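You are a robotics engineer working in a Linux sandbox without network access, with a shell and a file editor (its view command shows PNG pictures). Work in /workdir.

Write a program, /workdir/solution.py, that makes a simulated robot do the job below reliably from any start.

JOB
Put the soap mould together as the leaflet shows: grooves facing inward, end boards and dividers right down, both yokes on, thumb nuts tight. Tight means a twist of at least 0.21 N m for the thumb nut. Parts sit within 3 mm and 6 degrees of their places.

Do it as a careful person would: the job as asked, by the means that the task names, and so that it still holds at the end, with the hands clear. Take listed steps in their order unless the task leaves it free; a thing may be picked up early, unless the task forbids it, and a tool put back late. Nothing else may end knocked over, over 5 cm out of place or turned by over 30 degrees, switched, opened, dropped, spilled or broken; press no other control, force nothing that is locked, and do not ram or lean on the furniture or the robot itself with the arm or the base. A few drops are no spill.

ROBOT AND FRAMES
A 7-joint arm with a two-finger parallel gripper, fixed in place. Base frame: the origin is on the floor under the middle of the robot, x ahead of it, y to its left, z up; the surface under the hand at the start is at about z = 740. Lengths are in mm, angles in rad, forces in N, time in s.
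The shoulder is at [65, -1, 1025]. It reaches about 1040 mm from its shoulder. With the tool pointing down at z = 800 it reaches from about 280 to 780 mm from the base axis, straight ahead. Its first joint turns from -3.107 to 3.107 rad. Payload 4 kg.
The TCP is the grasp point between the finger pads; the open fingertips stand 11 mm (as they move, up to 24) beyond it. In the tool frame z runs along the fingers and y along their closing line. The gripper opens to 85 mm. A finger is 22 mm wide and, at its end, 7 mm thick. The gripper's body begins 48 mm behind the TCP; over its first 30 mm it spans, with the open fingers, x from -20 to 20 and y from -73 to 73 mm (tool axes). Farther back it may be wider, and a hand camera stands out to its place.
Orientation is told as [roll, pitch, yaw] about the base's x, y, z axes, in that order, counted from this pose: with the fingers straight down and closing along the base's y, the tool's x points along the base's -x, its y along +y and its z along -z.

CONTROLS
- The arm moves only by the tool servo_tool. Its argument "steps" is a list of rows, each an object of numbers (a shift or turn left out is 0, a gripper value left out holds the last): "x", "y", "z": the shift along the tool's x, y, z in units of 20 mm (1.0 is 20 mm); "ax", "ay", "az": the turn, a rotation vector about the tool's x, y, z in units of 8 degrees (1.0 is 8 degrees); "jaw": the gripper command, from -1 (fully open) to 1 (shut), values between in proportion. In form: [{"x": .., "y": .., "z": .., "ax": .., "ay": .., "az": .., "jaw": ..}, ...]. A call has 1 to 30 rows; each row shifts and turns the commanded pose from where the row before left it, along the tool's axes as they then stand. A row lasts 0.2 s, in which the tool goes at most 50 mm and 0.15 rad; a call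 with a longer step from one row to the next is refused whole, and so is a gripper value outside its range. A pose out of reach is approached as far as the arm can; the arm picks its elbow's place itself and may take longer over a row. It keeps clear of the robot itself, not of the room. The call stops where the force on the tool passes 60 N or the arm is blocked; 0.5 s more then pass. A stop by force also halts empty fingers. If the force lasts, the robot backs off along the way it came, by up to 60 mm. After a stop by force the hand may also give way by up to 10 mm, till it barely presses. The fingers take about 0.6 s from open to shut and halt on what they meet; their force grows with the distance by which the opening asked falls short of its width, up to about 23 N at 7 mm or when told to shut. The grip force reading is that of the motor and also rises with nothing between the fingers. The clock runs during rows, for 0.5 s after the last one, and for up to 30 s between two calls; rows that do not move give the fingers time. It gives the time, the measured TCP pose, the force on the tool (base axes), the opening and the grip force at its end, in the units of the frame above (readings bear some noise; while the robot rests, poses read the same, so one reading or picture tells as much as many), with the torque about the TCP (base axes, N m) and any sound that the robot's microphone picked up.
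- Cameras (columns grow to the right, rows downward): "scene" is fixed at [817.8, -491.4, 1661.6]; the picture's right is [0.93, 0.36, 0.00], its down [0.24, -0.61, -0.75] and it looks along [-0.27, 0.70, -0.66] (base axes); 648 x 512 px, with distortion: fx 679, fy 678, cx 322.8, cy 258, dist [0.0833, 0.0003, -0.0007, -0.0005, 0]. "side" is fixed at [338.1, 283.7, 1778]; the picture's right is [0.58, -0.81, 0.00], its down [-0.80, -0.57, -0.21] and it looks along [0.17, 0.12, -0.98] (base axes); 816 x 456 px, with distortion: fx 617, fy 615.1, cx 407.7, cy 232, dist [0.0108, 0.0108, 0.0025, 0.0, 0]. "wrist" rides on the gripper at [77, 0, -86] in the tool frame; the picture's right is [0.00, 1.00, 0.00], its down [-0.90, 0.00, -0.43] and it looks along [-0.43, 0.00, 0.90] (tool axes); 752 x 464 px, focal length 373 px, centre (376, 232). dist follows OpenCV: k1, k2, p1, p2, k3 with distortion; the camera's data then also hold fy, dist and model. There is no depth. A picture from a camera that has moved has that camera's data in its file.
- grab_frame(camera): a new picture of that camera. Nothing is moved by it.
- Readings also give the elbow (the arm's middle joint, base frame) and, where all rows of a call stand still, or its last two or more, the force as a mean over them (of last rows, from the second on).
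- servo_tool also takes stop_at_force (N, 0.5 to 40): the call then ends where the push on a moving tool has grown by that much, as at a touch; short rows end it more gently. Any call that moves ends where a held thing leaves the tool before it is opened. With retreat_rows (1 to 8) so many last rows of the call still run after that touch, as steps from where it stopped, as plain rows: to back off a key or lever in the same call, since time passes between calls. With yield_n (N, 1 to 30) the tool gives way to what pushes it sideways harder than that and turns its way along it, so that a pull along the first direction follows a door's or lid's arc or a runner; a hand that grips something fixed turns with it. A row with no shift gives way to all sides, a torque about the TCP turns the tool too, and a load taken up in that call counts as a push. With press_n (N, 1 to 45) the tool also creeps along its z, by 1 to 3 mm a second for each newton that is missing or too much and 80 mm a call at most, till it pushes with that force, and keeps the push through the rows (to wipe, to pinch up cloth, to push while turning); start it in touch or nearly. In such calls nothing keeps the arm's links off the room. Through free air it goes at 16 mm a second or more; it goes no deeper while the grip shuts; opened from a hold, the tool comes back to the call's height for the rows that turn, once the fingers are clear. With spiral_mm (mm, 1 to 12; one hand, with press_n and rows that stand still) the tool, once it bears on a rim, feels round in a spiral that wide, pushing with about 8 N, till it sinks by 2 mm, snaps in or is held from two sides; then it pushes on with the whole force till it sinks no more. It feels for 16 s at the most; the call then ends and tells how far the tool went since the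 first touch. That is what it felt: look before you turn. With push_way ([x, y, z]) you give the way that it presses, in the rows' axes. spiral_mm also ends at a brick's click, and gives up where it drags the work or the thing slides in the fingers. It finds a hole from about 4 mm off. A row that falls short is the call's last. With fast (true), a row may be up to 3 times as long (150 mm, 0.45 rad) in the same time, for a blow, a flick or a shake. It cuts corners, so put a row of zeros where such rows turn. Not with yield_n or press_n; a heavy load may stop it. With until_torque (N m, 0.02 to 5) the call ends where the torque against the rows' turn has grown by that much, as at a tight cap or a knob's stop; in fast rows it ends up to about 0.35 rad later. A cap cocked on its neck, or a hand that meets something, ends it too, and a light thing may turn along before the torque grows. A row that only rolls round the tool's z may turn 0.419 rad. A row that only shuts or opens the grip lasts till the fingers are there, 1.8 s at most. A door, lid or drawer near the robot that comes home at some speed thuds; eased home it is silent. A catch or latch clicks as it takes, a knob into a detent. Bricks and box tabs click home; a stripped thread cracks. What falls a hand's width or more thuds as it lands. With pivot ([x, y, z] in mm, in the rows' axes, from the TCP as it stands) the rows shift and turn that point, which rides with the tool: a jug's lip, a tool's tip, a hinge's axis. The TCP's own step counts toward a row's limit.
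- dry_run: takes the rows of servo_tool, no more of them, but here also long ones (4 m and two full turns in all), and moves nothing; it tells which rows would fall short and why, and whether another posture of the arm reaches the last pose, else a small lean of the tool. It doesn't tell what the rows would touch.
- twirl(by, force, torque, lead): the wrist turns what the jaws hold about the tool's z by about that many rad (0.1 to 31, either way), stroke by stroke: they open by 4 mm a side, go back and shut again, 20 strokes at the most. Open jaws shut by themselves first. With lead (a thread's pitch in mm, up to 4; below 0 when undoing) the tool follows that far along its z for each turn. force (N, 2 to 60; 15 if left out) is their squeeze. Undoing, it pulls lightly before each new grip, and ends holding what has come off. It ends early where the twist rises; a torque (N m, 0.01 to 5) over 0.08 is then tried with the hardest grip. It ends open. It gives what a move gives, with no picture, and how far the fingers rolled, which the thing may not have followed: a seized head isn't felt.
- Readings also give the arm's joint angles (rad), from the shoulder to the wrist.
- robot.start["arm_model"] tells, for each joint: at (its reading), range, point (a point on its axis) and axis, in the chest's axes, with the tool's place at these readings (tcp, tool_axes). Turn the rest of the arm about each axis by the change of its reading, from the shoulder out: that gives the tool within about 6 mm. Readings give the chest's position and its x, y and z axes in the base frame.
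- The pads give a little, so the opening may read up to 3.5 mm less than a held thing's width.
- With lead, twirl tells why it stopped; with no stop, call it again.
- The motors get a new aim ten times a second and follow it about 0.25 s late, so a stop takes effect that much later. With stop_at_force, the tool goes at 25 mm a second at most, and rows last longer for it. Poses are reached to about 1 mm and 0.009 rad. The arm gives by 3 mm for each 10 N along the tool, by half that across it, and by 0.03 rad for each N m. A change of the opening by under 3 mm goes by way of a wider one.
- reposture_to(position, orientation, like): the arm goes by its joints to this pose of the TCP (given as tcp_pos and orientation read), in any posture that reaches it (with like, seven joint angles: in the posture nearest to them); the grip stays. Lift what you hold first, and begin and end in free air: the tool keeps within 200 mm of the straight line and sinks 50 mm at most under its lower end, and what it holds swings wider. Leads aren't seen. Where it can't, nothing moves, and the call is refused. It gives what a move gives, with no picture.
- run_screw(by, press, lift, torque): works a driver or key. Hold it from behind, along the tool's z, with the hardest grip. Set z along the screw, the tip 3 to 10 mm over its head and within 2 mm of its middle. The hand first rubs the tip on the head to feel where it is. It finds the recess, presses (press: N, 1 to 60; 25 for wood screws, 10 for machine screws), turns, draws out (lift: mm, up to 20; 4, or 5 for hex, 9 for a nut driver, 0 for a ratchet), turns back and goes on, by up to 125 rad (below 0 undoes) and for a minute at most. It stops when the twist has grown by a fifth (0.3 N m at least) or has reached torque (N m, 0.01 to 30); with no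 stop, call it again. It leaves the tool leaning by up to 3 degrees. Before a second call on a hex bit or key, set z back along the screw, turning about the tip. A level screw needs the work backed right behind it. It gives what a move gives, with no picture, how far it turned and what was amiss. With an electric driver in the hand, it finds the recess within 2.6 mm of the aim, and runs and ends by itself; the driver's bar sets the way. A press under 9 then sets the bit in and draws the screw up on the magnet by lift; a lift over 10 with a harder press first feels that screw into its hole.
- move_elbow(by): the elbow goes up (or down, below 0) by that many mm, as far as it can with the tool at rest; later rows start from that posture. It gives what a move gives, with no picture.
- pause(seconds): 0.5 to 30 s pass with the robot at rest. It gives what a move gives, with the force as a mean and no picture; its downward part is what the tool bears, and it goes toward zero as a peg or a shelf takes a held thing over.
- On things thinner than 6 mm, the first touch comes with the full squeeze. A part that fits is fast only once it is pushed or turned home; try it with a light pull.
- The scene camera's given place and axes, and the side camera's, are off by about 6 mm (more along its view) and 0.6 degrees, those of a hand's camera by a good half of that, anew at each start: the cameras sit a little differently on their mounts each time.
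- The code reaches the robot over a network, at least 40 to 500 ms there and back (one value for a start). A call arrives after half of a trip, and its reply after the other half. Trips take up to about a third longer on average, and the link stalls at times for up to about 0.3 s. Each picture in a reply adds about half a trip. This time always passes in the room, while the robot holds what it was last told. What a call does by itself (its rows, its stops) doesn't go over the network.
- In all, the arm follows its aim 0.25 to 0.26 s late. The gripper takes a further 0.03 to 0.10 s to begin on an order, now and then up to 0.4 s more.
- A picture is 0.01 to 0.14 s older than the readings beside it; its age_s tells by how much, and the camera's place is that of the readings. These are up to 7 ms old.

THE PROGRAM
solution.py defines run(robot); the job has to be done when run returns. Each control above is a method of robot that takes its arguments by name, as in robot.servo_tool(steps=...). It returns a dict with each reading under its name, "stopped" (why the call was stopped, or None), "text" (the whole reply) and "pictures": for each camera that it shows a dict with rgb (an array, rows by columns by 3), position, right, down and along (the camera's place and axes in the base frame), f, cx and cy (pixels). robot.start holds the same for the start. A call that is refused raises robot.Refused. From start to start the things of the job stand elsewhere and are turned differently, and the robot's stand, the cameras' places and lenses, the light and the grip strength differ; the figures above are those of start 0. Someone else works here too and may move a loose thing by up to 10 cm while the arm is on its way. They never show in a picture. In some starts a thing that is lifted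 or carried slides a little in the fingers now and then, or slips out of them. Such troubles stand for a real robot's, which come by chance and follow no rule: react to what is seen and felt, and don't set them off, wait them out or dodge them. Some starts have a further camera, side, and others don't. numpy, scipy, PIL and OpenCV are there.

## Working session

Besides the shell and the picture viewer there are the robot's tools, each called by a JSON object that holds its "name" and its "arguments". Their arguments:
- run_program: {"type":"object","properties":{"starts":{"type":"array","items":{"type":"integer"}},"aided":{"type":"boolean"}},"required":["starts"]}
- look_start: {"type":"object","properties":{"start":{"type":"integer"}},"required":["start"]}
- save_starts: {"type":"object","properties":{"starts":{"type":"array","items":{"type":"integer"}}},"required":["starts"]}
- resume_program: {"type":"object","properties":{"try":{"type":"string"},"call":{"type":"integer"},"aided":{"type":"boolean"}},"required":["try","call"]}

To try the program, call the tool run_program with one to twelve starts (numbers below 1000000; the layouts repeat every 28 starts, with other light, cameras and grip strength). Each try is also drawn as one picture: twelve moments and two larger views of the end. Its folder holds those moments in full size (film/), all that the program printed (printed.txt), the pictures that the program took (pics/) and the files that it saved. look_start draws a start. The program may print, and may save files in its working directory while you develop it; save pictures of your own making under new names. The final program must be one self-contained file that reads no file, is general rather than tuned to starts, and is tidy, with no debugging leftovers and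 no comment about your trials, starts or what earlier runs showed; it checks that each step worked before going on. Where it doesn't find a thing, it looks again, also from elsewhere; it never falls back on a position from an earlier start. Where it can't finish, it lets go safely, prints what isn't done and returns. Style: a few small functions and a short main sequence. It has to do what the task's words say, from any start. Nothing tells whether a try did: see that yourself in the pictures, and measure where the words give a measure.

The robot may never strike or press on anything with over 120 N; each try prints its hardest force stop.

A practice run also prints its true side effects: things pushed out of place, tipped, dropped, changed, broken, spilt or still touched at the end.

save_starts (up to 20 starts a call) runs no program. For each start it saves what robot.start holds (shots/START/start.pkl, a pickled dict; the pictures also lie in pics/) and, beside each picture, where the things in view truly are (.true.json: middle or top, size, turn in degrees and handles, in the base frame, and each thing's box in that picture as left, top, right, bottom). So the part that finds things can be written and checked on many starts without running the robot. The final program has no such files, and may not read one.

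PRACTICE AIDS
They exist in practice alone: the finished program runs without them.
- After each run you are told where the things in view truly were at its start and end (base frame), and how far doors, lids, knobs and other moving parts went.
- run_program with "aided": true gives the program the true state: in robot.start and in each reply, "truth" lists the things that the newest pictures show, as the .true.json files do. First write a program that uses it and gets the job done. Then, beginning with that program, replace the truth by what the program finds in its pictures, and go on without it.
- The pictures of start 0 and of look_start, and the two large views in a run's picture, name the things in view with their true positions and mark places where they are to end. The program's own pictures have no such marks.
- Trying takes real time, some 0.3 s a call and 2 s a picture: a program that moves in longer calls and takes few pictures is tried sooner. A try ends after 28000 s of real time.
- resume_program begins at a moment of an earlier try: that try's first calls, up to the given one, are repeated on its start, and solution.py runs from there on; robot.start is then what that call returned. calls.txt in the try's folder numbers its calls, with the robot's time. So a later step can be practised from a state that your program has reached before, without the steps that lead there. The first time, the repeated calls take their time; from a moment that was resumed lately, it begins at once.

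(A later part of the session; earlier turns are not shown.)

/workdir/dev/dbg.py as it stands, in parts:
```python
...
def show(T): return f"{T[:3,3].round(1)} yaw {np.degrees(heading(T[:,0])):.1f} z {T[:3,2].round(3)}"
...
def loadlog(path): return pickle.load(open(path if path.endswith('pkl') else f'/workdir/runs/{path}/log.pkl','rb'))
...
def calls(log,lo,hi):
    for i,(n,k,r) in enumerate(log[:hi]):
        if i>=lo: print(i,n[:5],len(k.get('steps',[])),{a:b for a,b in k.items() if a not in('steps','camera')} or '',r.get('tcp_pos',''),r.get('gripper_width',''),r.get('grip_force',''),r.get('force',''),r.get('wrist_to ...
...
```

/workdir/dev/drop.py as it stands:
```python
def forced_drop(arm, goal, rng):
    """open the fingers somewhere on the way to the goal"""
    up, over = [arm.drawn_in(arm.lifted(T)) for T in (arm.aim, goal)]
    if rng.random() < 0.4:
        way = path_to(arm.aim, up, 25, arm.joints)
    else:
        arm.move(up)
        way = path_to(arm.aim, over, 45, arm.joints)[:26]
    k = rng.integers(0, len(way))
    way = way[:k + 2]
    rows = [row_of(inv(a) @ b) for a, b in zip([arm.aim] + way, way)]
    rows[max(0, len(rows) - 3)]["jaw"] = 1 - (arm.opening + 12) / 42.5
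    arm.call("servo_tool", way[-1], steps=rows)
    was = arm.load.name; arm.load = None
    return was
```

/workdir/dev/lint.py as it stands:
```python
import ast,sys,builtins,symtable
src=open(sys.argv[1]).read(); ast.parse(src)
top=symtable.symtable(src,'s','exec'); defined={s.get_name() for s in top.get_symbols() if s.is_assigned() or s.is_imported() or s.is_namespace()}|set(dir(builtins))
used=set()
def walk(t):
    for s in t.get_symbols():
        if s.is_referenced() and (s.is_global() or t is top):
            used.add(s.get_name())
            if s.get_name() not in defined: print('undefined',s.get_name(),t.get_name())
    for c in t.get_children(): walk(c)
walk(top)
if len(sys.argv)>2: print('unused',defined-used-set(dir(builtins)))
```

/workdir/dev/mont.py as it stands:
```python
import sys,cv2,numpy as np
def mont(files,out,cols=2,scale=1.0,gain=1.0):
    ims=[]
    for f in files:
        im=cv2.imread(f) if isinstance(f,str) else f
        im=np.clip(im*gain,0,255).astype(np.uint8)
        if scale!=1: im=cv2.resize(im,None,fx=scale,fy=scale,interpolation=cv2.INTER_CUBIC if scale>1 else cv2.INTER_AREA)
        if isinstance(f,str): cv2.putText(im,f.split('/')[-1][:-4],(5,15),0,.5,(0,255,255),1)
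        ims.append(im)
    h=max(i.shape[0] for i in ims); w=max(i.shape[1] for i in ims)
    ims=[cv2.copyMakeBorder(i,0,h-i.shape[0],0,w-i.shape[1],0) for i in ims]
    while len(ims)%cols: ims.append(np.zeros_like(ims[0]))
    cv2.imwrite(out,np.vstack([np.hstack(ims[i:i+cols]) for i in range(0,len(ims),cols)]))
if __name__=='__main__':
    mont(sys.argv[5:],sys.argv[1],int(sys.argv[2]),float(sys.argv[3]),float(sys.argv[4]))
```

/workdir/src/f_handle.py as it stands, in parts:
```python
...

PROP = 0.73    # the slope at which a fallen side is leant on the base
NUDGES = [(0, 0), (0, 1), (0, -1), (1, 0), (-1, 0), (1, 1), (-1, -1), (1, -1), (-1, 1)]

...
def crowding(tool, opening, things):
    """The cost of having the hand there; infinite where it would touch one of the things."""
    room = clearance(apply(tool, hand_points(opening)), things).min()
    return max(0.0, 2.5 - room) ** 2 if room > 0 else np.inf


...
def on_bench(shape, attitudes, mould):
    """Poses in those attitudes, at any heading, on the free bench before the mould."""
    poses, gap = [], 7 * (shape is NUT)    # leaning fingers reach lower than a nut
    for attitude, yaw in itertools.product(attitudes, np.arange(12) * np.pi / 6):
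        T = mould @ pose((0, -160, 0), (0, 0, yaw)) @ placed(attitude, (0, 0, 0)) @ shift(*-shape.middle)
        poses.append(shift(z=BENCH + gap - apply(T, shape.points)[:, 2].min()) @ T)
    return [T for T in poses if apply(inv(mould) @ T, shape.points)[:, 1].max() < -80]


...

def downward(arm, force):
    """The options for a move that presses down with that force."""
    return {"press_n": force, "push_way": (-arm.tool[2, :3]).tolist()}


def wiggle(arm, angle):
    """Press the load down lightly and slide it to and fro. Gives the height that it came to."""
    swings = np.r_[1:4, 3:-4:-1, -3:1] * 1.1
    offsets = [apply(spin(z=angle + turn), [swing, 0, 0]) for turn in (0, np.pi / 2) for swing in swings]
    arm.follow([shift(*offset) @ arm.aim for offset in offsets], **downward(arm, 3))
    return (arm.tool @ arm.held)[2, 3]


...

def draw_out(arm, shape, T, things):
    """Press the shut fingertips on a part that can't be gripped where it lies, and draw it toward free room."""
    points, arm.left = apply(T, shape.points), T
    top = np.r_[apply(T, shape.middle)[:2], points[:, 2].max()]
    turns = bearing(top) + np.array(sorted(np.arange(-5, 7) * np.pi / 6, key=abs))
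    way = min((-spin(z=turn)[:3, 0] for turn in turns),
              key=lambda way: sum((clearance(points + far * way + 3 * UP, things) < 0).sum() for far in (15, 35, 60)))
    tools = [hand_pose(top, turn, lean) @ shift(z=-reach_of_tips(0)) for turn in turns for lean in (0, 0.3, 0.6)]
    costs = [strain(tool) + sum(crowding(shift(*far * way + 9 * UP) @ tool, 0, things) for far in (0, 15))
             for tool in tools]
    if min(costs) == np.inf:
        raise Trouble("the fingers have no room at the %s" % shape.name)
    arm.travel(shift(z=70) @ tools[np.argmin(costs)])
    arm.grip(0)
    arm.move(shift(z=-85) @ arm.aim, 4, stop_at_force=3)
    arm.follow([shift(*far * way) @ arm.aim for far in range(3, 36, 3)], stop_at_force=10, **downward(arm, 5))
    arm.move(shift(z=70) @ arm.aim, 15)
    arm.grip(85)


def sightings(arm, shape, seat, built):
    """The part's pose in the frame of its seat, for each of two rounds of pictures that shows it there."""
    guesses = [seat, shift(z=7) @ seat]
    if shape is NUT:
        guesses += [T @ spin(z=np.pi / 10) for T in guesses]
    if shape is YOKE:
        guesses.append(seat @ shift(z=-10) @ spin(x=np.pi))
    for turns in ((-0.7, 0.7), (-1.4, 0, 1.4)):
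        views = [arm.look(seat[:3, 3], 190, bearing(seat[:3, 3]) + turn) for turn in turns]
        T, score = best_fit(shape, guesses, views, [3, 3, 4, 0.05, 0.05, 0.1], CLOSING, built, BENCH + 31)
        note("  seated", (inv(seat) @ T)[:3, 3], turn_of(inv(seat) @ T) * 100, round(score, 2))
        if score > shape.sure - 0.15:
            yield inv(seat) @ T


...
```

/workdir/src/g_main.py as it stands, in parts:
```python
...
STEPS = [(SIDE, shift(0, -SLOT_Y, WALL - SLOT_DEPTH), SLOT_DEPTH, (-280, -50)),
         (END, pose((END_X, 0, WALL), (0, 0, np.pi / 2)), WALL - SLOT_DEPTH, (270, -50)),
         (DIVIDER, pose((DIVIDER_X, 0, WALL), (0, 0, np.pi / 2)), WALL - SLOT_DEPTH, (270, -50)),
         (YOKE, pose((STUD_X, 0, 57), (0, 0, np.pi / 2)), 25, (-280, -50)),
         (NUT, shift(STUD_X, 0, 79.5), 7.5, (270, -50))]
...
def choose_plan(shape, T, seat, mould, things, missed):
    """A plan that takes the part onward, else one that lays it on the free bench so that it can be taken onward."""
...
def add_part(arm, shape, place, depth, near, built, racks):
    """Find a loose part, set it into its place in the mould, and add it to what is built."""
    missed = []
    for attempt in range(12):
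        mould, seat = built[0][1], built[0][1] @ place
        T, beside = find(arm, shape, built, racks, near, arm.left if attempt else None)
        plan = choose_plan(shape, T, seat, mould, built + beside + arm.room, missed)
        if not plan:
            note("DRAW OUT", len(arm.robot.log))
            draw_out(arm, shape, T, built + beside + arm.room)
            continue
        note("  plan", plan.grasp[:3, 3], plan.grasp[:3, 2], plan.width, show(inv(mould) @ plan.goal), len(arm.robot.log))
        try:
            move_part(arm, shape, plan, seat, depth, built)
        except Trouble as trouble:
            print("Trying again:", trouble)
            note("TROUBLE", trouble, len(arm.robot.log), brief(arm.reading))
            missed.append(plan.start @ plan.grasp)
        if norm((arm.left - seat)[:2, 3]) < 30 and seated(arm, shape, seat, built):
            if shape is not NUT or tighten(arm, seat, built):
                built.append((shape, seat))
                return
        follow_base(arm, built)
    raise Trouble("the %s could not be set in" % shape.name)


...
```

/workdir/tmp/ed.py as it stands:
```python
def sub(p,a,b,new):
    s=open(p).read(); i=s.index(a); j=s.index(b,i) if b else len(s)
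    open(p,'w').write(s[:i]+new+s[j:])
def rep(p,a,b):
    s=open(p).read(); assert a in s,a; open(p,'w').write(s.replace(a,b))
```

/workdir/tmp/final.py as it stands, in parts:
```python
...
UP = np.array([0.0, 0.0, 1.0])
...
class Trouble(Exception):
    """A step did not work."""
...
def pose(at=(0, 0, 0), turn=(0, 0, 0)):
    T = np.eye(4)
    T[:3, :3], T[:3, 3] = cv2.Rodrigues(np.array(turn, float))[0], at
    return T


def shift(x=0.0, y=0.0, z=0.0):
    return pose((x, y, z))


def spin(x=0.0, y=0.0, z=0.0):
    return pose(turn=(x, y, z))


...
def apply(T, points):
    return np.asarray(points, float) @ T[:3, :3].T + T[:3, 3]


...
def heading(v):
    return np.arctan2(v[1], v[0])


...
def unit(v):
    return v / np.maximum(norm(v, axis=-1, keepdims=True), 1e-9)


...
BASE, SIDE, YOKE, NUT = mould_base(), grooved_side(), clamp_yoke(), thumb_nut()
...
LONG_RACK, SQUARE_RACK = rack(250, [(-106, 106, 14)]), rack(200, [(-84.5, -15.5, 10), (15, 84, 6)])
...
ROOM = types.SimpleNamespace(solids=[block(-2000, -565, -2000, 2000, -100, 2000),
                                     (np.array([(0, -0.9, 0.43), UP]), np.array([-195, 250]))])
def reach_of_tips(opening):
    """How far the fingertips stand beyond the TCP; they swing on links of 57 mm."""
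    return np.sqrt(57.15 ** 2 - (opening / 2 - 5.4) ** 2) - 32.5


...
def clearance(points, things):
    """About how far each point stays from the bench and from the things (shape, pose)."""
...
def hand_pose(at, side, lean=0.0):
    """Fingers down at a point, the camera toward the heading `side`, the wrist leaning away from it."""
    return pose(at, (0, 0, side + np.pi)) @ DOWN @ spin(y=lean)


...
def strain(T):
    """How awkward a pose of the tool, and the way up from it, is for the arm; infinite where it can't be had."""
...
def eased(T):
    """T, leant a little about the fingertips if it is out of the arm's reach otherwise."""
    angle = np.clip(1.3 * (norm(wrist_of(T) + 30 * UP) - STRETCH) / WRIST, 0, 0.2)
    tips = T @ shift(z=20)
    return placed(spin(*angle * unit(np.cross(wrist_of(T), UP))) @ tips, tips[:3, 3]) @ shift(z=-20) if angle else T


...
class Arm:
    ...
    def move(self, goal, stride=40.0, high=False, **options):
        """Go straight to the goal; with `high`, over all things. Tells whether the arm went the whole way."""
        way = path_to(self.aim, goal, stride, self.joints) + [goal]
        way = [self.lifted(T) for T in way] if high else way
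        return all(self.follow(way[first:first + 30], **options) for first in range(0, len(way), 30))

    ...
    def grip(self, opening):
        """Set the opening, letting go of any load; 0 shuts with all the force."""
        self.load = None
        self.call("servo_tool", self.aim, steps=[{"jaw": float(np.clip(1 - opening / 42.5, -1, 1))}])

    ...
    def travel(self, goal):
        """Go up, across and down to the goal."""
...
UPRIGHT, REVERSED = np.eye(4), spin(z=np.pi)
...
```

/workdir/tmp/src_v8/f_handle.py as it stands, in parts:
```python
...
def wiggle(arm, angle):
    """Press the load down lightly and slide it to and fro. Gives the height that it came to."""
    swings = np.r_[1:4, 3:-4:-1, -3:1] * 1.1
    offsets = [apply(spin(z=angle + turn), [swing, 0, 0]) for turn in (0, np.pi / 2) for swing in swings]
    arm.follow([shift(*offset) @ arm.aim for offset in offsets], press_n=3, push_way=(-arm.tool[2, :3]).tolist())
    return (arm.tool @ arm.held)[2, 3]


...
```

{"name": "run_program", "arguments": {"starts": [118,119], "aided": true}}

```text
start 118: the program ran to its end; ended at 609 s after 202 calls; force stops 0; side effects: none; picture: runs/039_start118/film.png
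truly, at the start (base frame, mm): grooved side middle [697.0, -233.0, 771.0], turned -135.0 degrees; end board middle [340.0, -590.0, 771.0], turned -135.0 degrees; divider middle [269.0, -661.0, 771.0], turned -135.0 degrees; clamp yoke middle [689.0, -75.0, 755.0], turned -59.0 degrees; grooved side middle [736.0, -272.0, 771.0], turned 45.0 degrees; end board middle [379.0, -629.0, 771.0], turned -135.0 degrees; divider middle [308.0, -700.0, 771.0], turned -135.0 degrees; clamp yoke middle [549.0, -203.0, 748.0], turned -139.0 degrees; thumb nut middle [344.0, -529.0, 759.0], turned 7.0 degrees; thumb nut middle [189.0, -545.0, 747.0], turned -164.0 degrees; dividers board middle [305.0, -626.0, 746.0], turned -135.0 degrees
truly, at the end (base frame, mm): grooved side middle [689.0, -238.0, 771.0], turned -137.0 degrees; end board middle [340.0, -590.0, 771.0], turned -135.0 degrees; divider middle [269.0, -661.0, 771.0], turned -135.0 degrees; clamp yoke middle [687.0, -79.0, 755.0], turned -62.0 degrees; grooved side middle [746.0, -348.0, 753.0], turned 43.0 degrees; end board middle [379.0, -629.0, 771.0], turned -135.0 degrees; divider middle [308.0, -700.0, 771.0], turned -135.0 degrees; clamp yoke middle [549.0, -203.0, 748.0], turned -139.0 degrees; thumb nut middle [344.0, -529.0, 759.0], turned 7.0 degrees; thumb nut middle [189.0, -545.0, 747.0], turned -164.0 degrees; sides board middle [689.0, -238.0, 746.0], turned -137.0 degrees; mould base middle [482.0, -428.0, 791.0], turned -135.0 degrees; mould leaflet middle [711.0, -643.0, 873.0], turned -137.0 degrees
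Trying again: the grooved side was dropped for practice
Stopped: the grooved side could not be set in. Not done: the first grooved side, the second grooved side, the first end board, the second end board, the first divider, the second divider, the first clamp yoke, the second clamp yoke, the first thumb nut, the second thumb nut.

start 119: the program ran to its end; ended at 1277 s after 456 calls; force stops 0; side effects: none; picture: runs/039_start119/film.png
truly, at the start (base frame, mm): grooved side middle [627.0, -229.0, 771.0], turned -137.0 degrees; end board middle [269.0, -590.0, 771.0], turned -135.0 degrees; divider middle [199.0, -661.0, 771.0], turned -135.0 degrees; clamp yoke middle [548.0, -87.0, 748.0], turned 23.0 degrees; grooved side middle [664.0, -269.0, 771.0], turned 43.0 degrees; end board middle [308.0, -629.0, 771.0], turned -135.0 degrees; divider middle [238.0, -700.0, 771.0], turned -135.0 degrees; clamp yoke middle [481.0, -293.0, 751.0], turned 128.0 degrees; thumb nut middle [191.0, -553.0, 759.0], turned 46.0 degrees; thumb nut middle [148.0, -642.0, 759.0], turned 137.0 degrees; mould base middle [411.0, -428.0, 791.0], turned -135.0 degrees; sides board middle [627.0, -229.0, 746.0], turned -137.0 degrees; dividers board middle [234.0, -626.0, 746.0], turned -135.0 degrees
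truly, at the end (base frame, mm): grooved side middle [437.0, -452.0, 789.0], turned 45.0 degrees; end board middle [456.0, -382.0, 797.0], turned -45.0 degrees; divider middle [395.0, -442.0, 797.0], turned -45.0 degrees; clamp yoke middle [475.0, -363.0, 818.0], turned -44.0 degrees; grooved side middle [386.0, -401.0, 789.0], turned -135.0 degrees; end board middle [366.0, -472.0, 797.0], turned -45.0 degrees; divider middle [425.0, -411.0, 797.0], turned -45.0 degrees; clamp yoke middle [346.0, -490.0, 818.0], turned 135.0 degrees; thumb nut middle [474.0, -364.0, 834.0], turned 60.0 degrees; thumb nut middle [347.0, -491.0, 834.0], turned -97.0 degrees; mould base middle [411.0, -427.0, 791.0], turned -135.0 degrees; dividers board middle [233.0, -625.0, 746.0], turned -135.0 degrees; mould leaflet middle [665.0, -624.0, 873.0], turned -137.0 degrees; sides board middle [627.0, -229.0, 746.0], turned -137.0 degrees
Trying again: the thumb nut was dropped for practice
The mould is together and both thumb nuts are tight.
```

```bash
cd /workdir; cat runs/039_start118/notes.txt | cut -c1-130; python3 - <<'E'
import sys; sys.path.insert(0,'dev')
from dbg import *
log=loadlog('039_start118'); calls(log,42,72)
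E
grep -A12 -m1 'FORCED' runs/039_start119/notes.txt | cut -c1-150
```

```text
PLAN {'rng': Generator(PCG64) at 0x7F119A0B9620, 'grooved side': [True, False], 'end board': [True, False], 'divider': [True, Fals
base first [ 480.8 -424.5  769.7] yaw 44.7 z [-0. -0.  1.] 0.8921307034643722
base [ 481.6 -427.8  770.4] yaw -135.1 z [-0. -0.  1.] 0.8956624434844069
spot grooved side [0.8, 0.78, 0.58, 0.46, 0.44]
examined grooved side [ 735.9 -272.2  799.3] yaw 44.9 z [ 0.01 -0.    1.  ] 0.7382262083536867
rack [('[ 697.2 -233.4  752. ] yaw -135.6 z [-0.  0.  1.]', np.float64(0.5030829854898657))]
  plan [-4.92  0.   -4.1 ] [ 0.3  -0.   -0.96] 12.0 [ 0. 36. 47.] yaw 180.0 z [0. 0. 1.] 16
  hover [ 735.9 -272.4  799.1] yaw 44.9 z [ 0.01 -0.01  1.  ] 0.7781593117901543
  gripped False time=48.6 tcp_p=[733.1, -275.5, 795.0] force=[0.3, -0.7, 0.1] wrist=[-0.02, -0.06, 0.01] gripp=12.1 grip_=26.0 sto
FORCED DROP grooved side [ 723.6 -272.2  916.2] yaw 44.4 z [ 0.2   0.22 -0.95]
TROUBLE the grooved side was dropped for practice 28 time=57.1 tcp_p=[714.3, -281.9, 959.0] force=[-0.9, -0.2, 0.0] wrist=[0.05, -
base again [ 0.07  0.02 -0.  ] [ 0.    0.   -0.02] 0.9
strays grooved side 41 [('[ 771.8 -307.6  758.1] yaw 45.4 z [ 0.71 -0.7   0.  ]', 0.88), ('[ 771.8 -307.6  758.1] yaw 45.4 z [ 0.7
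DRAW OUT 41
strays grooved side 55 [('[ 790.5 -329.7  745.6] yaw 44.9 z [ 0.66 -0.66 -0.35]', 0.87), ('[ 790.5 -329.7  745.6] yaw 44.9 z [ 0.6
DRAW OUT 55
strays grooved side 69 [('[ 792.7 -332.1  745.6] yaw 44.9 z [ 0.67 -0.67 -0.32]', 0.86), ('[ 792.7 -332.1  745.6] yaw 44.9 z [ 0.6
DRAW OUT 69
strays grooved side 83 [('[ 696.8 -233.4  743.6] yaw 44.9 z [-0.  0. -1.]', 0.76), ('[ 696.8 -233.4  743.6] yaw 44.9 z [-0.  0. -1
strays grooved side 89 [('[ 793.9 -333.8  745.8] yaw 44.9 z [ 0.67 -0.68 -0.31]', 0.79), ('[ 696.6 -233.4  743.9] yaw 45.0 z [-0.0
DRAW OUT 89
strays grooved side 103 [('[ 795.3 -335.3  745.6] yaw 44.8 z [ 0.68 -0.68 -0.29]', 0.88), ('[ 795.3 -335.3  745.6] yaw 44.8 z [ 0.
DRAW OUT 103
strays grooved side 117 [('[ 794.3 -336.5  745.6] yaw 44.6 z [ 0.67 -0.68 -0.28]', 0.88), ('[ 695.8 -234.1  798.9] yaw -135.4 z [ 
DRAW OUT 117
strays grooved side 131 [('[ 794.5 -337.9  745.8] yaw 44.4 z [ 0.67 -0.69 -0.27]', 0.86), ('[ 695.3 -234.1  743.5] yaw 44.5 z [-0.
DRAW OUT 131
strays grooved side 145 [('[ 693.7 -235.   799. ] yaw -135.8 z [ 0. -0.  1.]', 0.76), ('[ 693.7 -235.   799. ] yaw -135.8 z [ 0. -
strays grooved side 151 [('[ 793.1 -340.1  745.6] yaw 44.1 z [ 0.67 -0.69 -0.27]', 0.87), ('[ 793.1 -340.1  745.6] yaw 44.1 z [ 0.
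DRAW OUT 151
strays grooved side 166 [('[ 791.3 -342.1  745.8] yaw 43.7 z [ 0.67 -0.7  -0.26]', 0.88), ('[ 691.9 -235.6  798.9] yaw -136.2 z [ 
DRAW OUT 166
strays grooved side 181 [('[ 787.  -346.3  746. ] yaw 42.9 z [ 0.66 -0.71 -0.26]', 0.86), ('[ 787.  -346.3  746. ] yaw 42.9 z [ 0.
DRAW OUT 181
strays grooved side 195 [('[ 787.6 -348.6  745.7] yaw 42.9 z [ 0.66 -0.71 -0.25]', 0.88), ('[ 787.6 -348.6  745.7] yaw 42.9 z [ 0.
DRAW OUT 195
42 servo 2  [745.5, -285.2, 857.8] 85.1 0.1 [0.9, -0.2, 0.4] [-0.04, -0.03, 0.0] 
43 servo 1  [745.3, -285.6, 857.8] 0.0 20.9 [-0.4, 0.0, 0.3] [0.02, -0.01, -0.02] 
44 servo 26 {'stop_at_force': 3} [745.6, -284.8, 789.9] 0.0 20.9 [0.0, -0.1, 0.2] [0.02, 0.01, 0.0] stopped in row 22: the force on the tool changed b
45 servo 11 {'stop_at_force': 10, 'press_n': 5, 'push_way': [-0.2926528716530423, 0.0019124362238514547, 0.9562168369679118]} [767.3, -311.3, 790.3] 0.0 20.7 [0.9, 0.8, 5.3] [0.04, -0.02, -0.02] 
46 servo 9  [765.3, -312.1, 854.7] 0.0 20.5 [0.6, 0.3, -0.3] [-0.01, 0.01, 0.04] 
47 servo 1  [765.4, -312.1, 855.1] 84.8 0.0 [-0.7, -0.1, -0.5] [0.02, 0.0, 0.0] 
48 servo 2  [765.2, -312.3, 869.8] 84.8 0.0 [0.0, 0.2, 0.1] [-0.02, 0.0, 0.02] 
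49 servo 18  [702.9, -267.4, 900.3] 84.8 0.0 [0.2, 0.0, -0.3] [0.01, 0.01, -0.01] 
50 grab_ 0       
51 servo 16  [732.9, -279.9, 898.8] 84.8 0.0 [0.3, -0.7, 0.2] [0.01, -0.03, -0.01] 
52 grab_ 0       
53 servo 16  [702.5, -266.5, 900.3] 84.8 0.0 [-1.2, -0.2, -1.2] [0.04, 0.02, 0.03] 
54 grab_ 0       
55 servo 18  [765.7, -308.8, 869.0] 84.8 0.0 [-0.5, 0.5, 0.1] [-0.02, -0.01, -0.01] 
56 servo 2  [766.3, -308.2, 863.6] 84.8 0.1 [-0.1, -0.1, -0.4] [0.0, -0.01, -0.02] 
57 servo 1  [766.2, -308.3, 863.4] 0.0 18.8 [0.1, 0.4, -0.1] [-0.02, 0.03, 0.01] 
58 servo 26 {'stop_at_force': 3} [765.6, -308.5, 791.1] 0.0 19.7 [0.4, 0.3, 1.1] [-0.01, -0.03, 0.0] stopped in row 23: the force on the tool changed b
59 servo 11 {'stop_at_force': 10, 'press_n': 5, 'push_way': [-0.29552020666133944, 0.005731984542701907, 0.9553192931203894]} [740.8, -326.3, 790.0] 0.0 19.5 [2.3, 1.0, 3.9] [0.02, -0.04, 0.0] 
60 servo 9  [739.6, -327.9, 855.8] 0.0 19.2 [-0.3, -0.1, 0.0] [-0.03, -0.01, -0.03] 
61 servo 1  [739.5, -327.9, 855.6] 85.2 0.0 [0.5, 0.4, -0.3] [-0.01, 0.0, 0.03] 
62 servo 2  [739.4, -327.6, 867.9] 84.7 0.1 [-0.3, 0.0, 0.6] [0.0, 0.0, -0.02] 
63 servo 18  [697.7, -279.4, 899.5] 85.1 0.0 [0.1, 0.3, 1.8] [0.0, 0.04, -0.01] 
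64 grab_ 0       
65 servo 17  [749.6, -301.6, 896.6] 85.0 0.0 [-0.1, 0.0, 0.4] [-0.01, -0.02, 0.01] 
66 grab_ 0       
67 servo 17  [698.8, -277.8, 900.3] 85.0 0.1 [-0.4, 1.1, 0.3] [0.01, -0.01, 0.01] 
68 grab_ 0       
69 servo 18  [767.4, -310.8, 868.0] 85.0 0.0 [0.2, -0.3, 0.1] [0.01, 0.03, 0.0] 
70 servo 2  [767.3, -311.0, 861.6] 84.8 0.1 [0.0, -0.1, 0.3] [-0.01, 0.01, 0.0] 
71 servo 1  [767.6, -311.2, 861.7] 0.0 18.9 [-0.2, -0.3, 0.6] [-0.01, 0.0, 0.03] 
FORCED DROP thumb nut [ 352.8 -463.2  912.5] yaw -52.6 z [ 0.   -0.01 -1.  ]
TROUBLE the thumb nut was dropped for practice 341 time=672.7 tcp_p=[354.3, -464.8, 956.1] force=[0.2, -0.1, 0.0] wrist=[-0.03, 0.01, -0.01] gripp=84.
base again [-0.18  0.1  -0.  ] [ 0.   -0.   -0.04] 0.82
strays thumb nut 353 [('[ 190.  -552.5  767.1] yaw 26.4 z [0.01 0.01 1.  ]', 0.74), ('[ 295.2 -517.5  763.7] yaw 22.5 z [ 0.31 -0.03  0.95]', 0.4)]
strays thumb nut 359 [('[ 190.5 -552.8  766.7] yaw -152.8 z [-0.03  0.01  1.  ]', 0.7), ('[ 292.6 -518.2  755.9] yaw -7.5 z [-0.02 -0.01  1.  ]', 0.58
  plan [ 0.   -0.   10.96] [-0.  0. -1.] 28.5 [-90.    0.   79.5] yaw 108.0 z [-0.  0.  1.] 359
  hover [ 190.3 -552.7  766.9] yaw -80.6 z [-0.03  0.01  1.  ] 0.6681613078367177
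  gripped False time=743.8 tcp_p=[189.3, -553.6, 777.6] force=[-0.5, 0.2, -1.1] wrist=[0.02, 0.01, 0.0] gripp=30.1 grip_=43.4 stopp=None
  hold [ 1.58 -0.48  1.87] [-0.05  0.02 -0.04] 0.82
  lowered (0, 0) False [-0.04  0.1   9.35] [-0.6, -0.3, -0.2]
  wiggled [1.09 0.58 1.15] [2.3, 0.1, 1.4]
  seated [ 0.36  0.68 -0.03] [-1.05 -0.07  1.46] 0.69
  seated [0.2  0.56 6.29] [-0.34  0.53  1.3 ] 0.68
```

View /workdir/runs/039_start118/film.png

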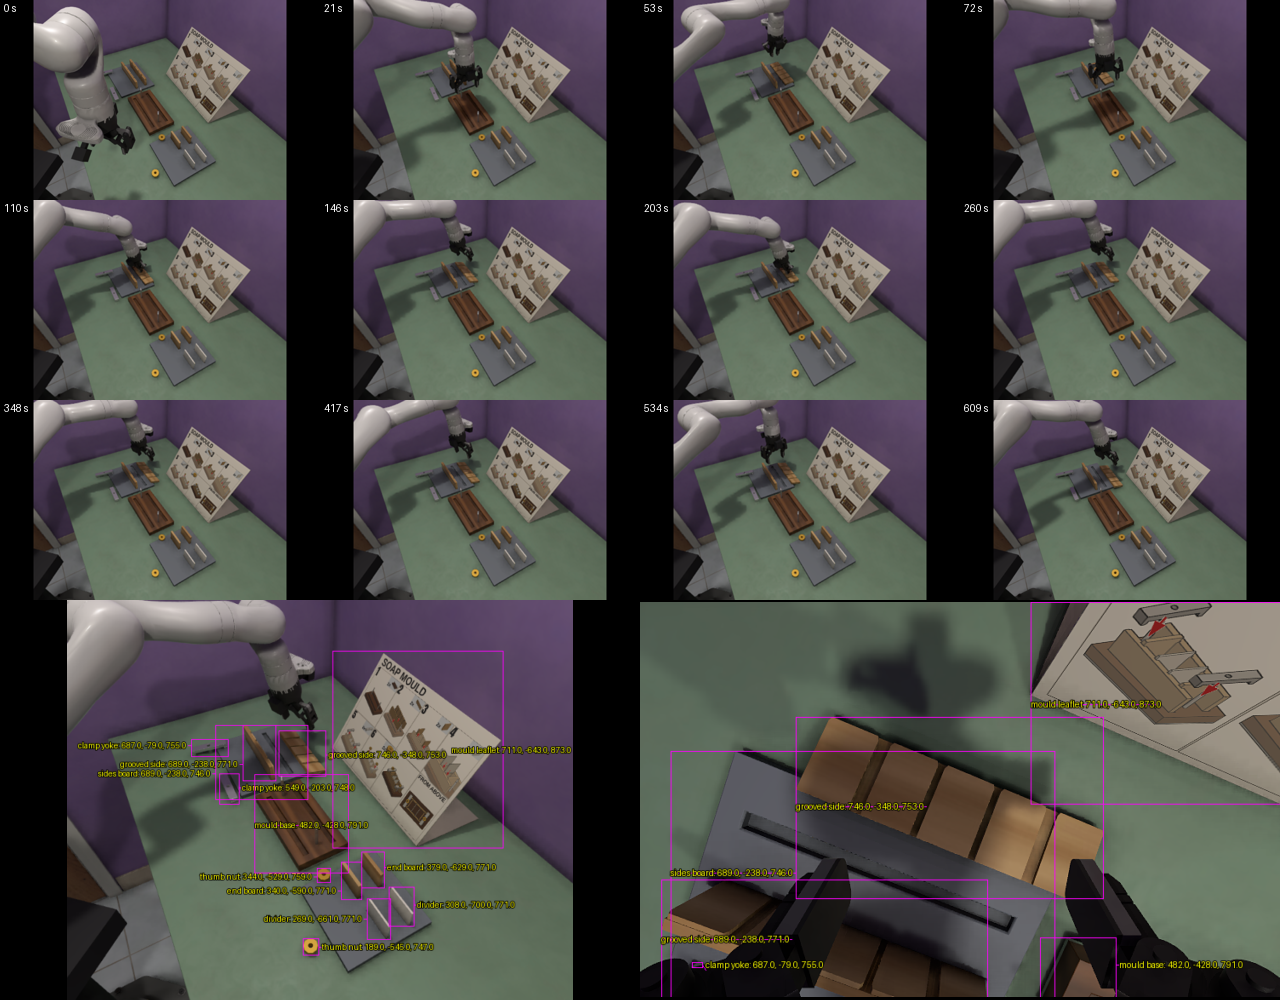

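```bash
cd /workdir; python3 - <<'E'
import sys; sys.path.insert(0,'tmp')
from ed import *
p='src/f_handle.py'
sub(p,'''def draw_out(''','''def sightings(''','''def shoves_of(shape, T, things, target):
    """(cost, the tool's first and last pose) for the ways to push the part at T with the shut fingertips."""
    points, middle, turns = apply(T, shape.points), apply(T, shape.middle), heading(T[:, 0]) + np.arange(8) * np.pi / 4
    for turn, far in itertools.product(turns, (15, 40, 80)):
        way, local = spin(z=turn)[:3, 0], apply(spin(z=-turn), points - middle)
        behind = np.r_[(middle + way * (local[np.abs(local[:, 1]) < 14, 0].min() - 17))[:2], points[:, 2].min() + 2]
        if min(clearance(points + share * far * way + 3 * UP, things).min() for share in (0.3, 0.6, 1)) > 0:
            for side, lean in itertools.product(turns, (0, 0.3, 0.6, 0.8)):
                first = hand_pose(behind + 11 * np.sin(lean) * UP, side, lean) @ shift(z=-reach_of_tips(0))
                tools = [shift(*share * (far + 8) * way) @ first for share in (0, 0.5, 1)]
                effort = max(strain(tool) + crowding(tool, 0, things) for tool in tools)
                yield effort + (norm(middle + far * way - target) - far / 3) / 10, first, tools[-1]


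def shove(arm, shape, T, things, target):
    """Push a part that can't be gripped where it lies toward the target, or past what is in the way."""
    cost, first, last = min(shoves_of(shape, T, things, target), key=lambda way: way[0], default=[np.inf] * 3)
    if cost == np.inf:
        raise Trouble("the fingers have no room beside the %s" % shape.name)
    arm.left = shift(*(last - first)[:3, 3]) @ T
    arm.travel(shift(z=110) @ first)
    arm.grip(0)
    if not arm.move(first, 5, stop_at_force=3):
        arm.move(shift(z=2) @ arm.aim)
    arm.move(shift(*(last - first)[:3, 3]) @ arm.aim, 5, stop_at_force=5)
    arm.move(shift(z=110) @ arm.aim, 15)
    arm.grip(85)


''')
sub(p,'''def downward(''','''def wiggle(''','')
rep(p,''' for offset in offsets], **downward(arm, 3))''',''' for offset in offsets], press_n=3, push_way=(-arm.tool[2, :3]).tolist())''')
rep(p,'''PROP = 0.73    # the slope at which a fallen side is leant on the base
''','''SPARE = (0, -160, 0)    # free bench, in the mould's frame
PROP = 0.73             # the slope at which a fallen side is leant on the base
''')
rep(p,'''mould @ pose((0, -160, 0), (0, 0, yaw))''','''mould @ pose(SPARE, (0, 0, yaw))''')
p='src/g_main.py'
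rep(p,'''            draw_out(arm, shape, T, built + beside + arm.room)
''','''            shove(arm, shape, T, built + beside + arm.room, apply(mould, SPARE))
''')
rep(p,'DRAW OUT','SHOVE')
E
cat > tmp/p10.py <<'E'
import sys; sys.path.insert(0,'dev')
from dbg import *
def mk(at,yaw,z):
    z=unit(np.array(z,float)); x=np.array([np.cos(np.radians(yaw)),np.sin(np.radians(yaw)),0]); x=unit(x-z*(x@z))
    T=np.eye(4); T[:3,:3]=np.c_[x,np.cross(z,x),z]; T[:3,3]=at; return T
B=pose((481.6,-427.8,770.4),(0,0,np.radians(-135.1)))
things=[(BASE,B),(ROOM,B),(LONG_RACK,pose((697.2,-233.4,752),(0,0,np.radians(-135.6)))),(SIDE,pose((697,-233,799),(0,0,np.radians(45))))]
T=mk((790.5,-329.7,745.6),44.9,(.66,-.66,-.35))
for k in range(5):
    t0=time.time(); p=choose_plan(SIDE,T,B@STEPS[0][1],B,things,[]); t1=time.time()
    print(show(inv(B)@T),p and (p.grasp[:3,3],show(inv(B)@p.goal),norm((eased(p.start@p.grasp)-p.start@p.grasp)[:3,2])),round(t1-t0))
    if p: break
    c,a,b=min(shoves_of(SIDE,T,things,apply(B,SPARE)),key=lambda w:w[0]); print('  ',c,apply(inv(B),a[:3,3]),apply(inv(B),b[:3,3]),a[:3,2],round(time.time()-t1))
    T=shift(*(b-a)[:3,3]*0.9)@T
    if apply(inv(B)@T,SIDE.points)[:,0].min()>-165: T=mk(T[:3,3],44.9,(.7,-.7,0))
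things=[(BASE,B),(ROOM,B)]+[(st[0],B@t@st[1]) for st in STEPS[:4] for t in (UPRIGHT,REVERSED)]
for x,y,h,yaw in ((-5,-4,14.6,-61),(-2,13,14.6,-49),(-24,-80,-15.4,47),(0,10,14.6,0),(0,0,14.6,90)):
    T=B@pose((x,y,h),(0,0,np.radians(yaw)))@spin(x=np.pi/2)@shift(*-NUT.middle); t1=time.time()
    c,a,b=min(shoves_of(NUT,T,things,apply(B,SPARE)),key=lambda w:w[0],default=[np.inf,B,B]); print('  ',c,apply(inv(B),a[:3,3]),apply(inv(B),b[:3,3]),a[:3,2],round(time.time()-t1))
E
python3 tmp/p10.py
```

```text
[-288.1  148.6  -24.8] yaw -179.9 z [-0.    0.94 -0.35] None 3
   inf [-166.    122.99   -4.08] [-189.    122.96   -4.08] [-0. -0. -1.] 1
[-308.8  148.5  -24.8] yaw -179.9 z [-0.    0.94 -0.35] None 3
   inf [-186.7   122.96   -4.08] [-209.7   122.93   -4.08] [-0. -0. -1.] 1
[-329.5  148.5  -24.8] yaw -179.9 z [-0.    0.94 -0.35] None 3
   43.993761081722326 [-451.39  108.78   -2.13] [-428.39  108.82   -2.13] [ 0.4  -0.4  -0.83] 1
[-308.8  148.5  -24.8] yaw -179.9 z [-0.    0.94 -0.35] None 3
   inf [-186.7   122.96   -4.08] [-209.7   122.93   -4.08] [-0. -0. -1.] 0
[-329.5  148.5  -24.8] yaw -179.9 z [-0.    0.94 -0.35] None 3
   43.993761081722326 [-451.39  108.78   -2.13] [-428.39  108.82   -2.13] [ 0.4  -0.4  -0.83] 0
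   inf [-26.43 -15.88  27.11] [-6.31 -4.73 27.11] [ 0. -0. -1.] 0
   inf [-22.73  36.85  27.11] [-7.64 19.49 27.11] [ 0. -0. -1.] 0
   7.738590219167764 [-53.12 -81.02  -2.89] [ -5.15 -79.34  -2.89] [ 0.  0. -1.] 1
   inf [-0.   34.5  27.11] [-0.   11.5  27.11] [ 0.  0. -1.] 0
   inf [ -0.   -31.6   27.11] [-0.   -8.6  27.11] [-0.  0. -1.] 0
```

```bash
cd /workdir; ls; cat dev/build.sh; cat dev/final.sh; wc -l src/*.py; ls runs | tail -5
```

```text
dev
pics
runs
shots
solution.py
src
start0
tmp
#!/bin/bash
cd /workdir; cat dev/drop.py dev/x3_body.py > dev/x3.py; cat src/*.py dev/rec.py dev/$1.py > solution.py; python3 dev/lint.py solution.py
#!/bin/bash
cd /workdir; cat src/*.py | grep -v '^ *note(' | python3 -c "
import sys; s=sys.stdin.read().rstrip('\n')+'\n'; open('${1:-solution.py}','w').write(s)"
python3 dev/lint.py ${1:-solution.py} x | grep -v ' top$'; awk 'length>120{print FILENAME":"FNR": "length": "$0}' ${1:-solution.py}; grep -n -e 'note(' -e 'show(' -e 'brief(' ${1:-solution.py}; wc -l ${1:-solution.py}
   75 src/a_geometry.py
  181 src/b_shapes.py
  223 src/c_vision.py
  216 src/d_arm.py
  228 src/e_find.py
  259 src/f_handle.py
  125 src/g_main.py
 1307 total
038_start115
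038_start116
038_start117
039_start118
039_start119
```

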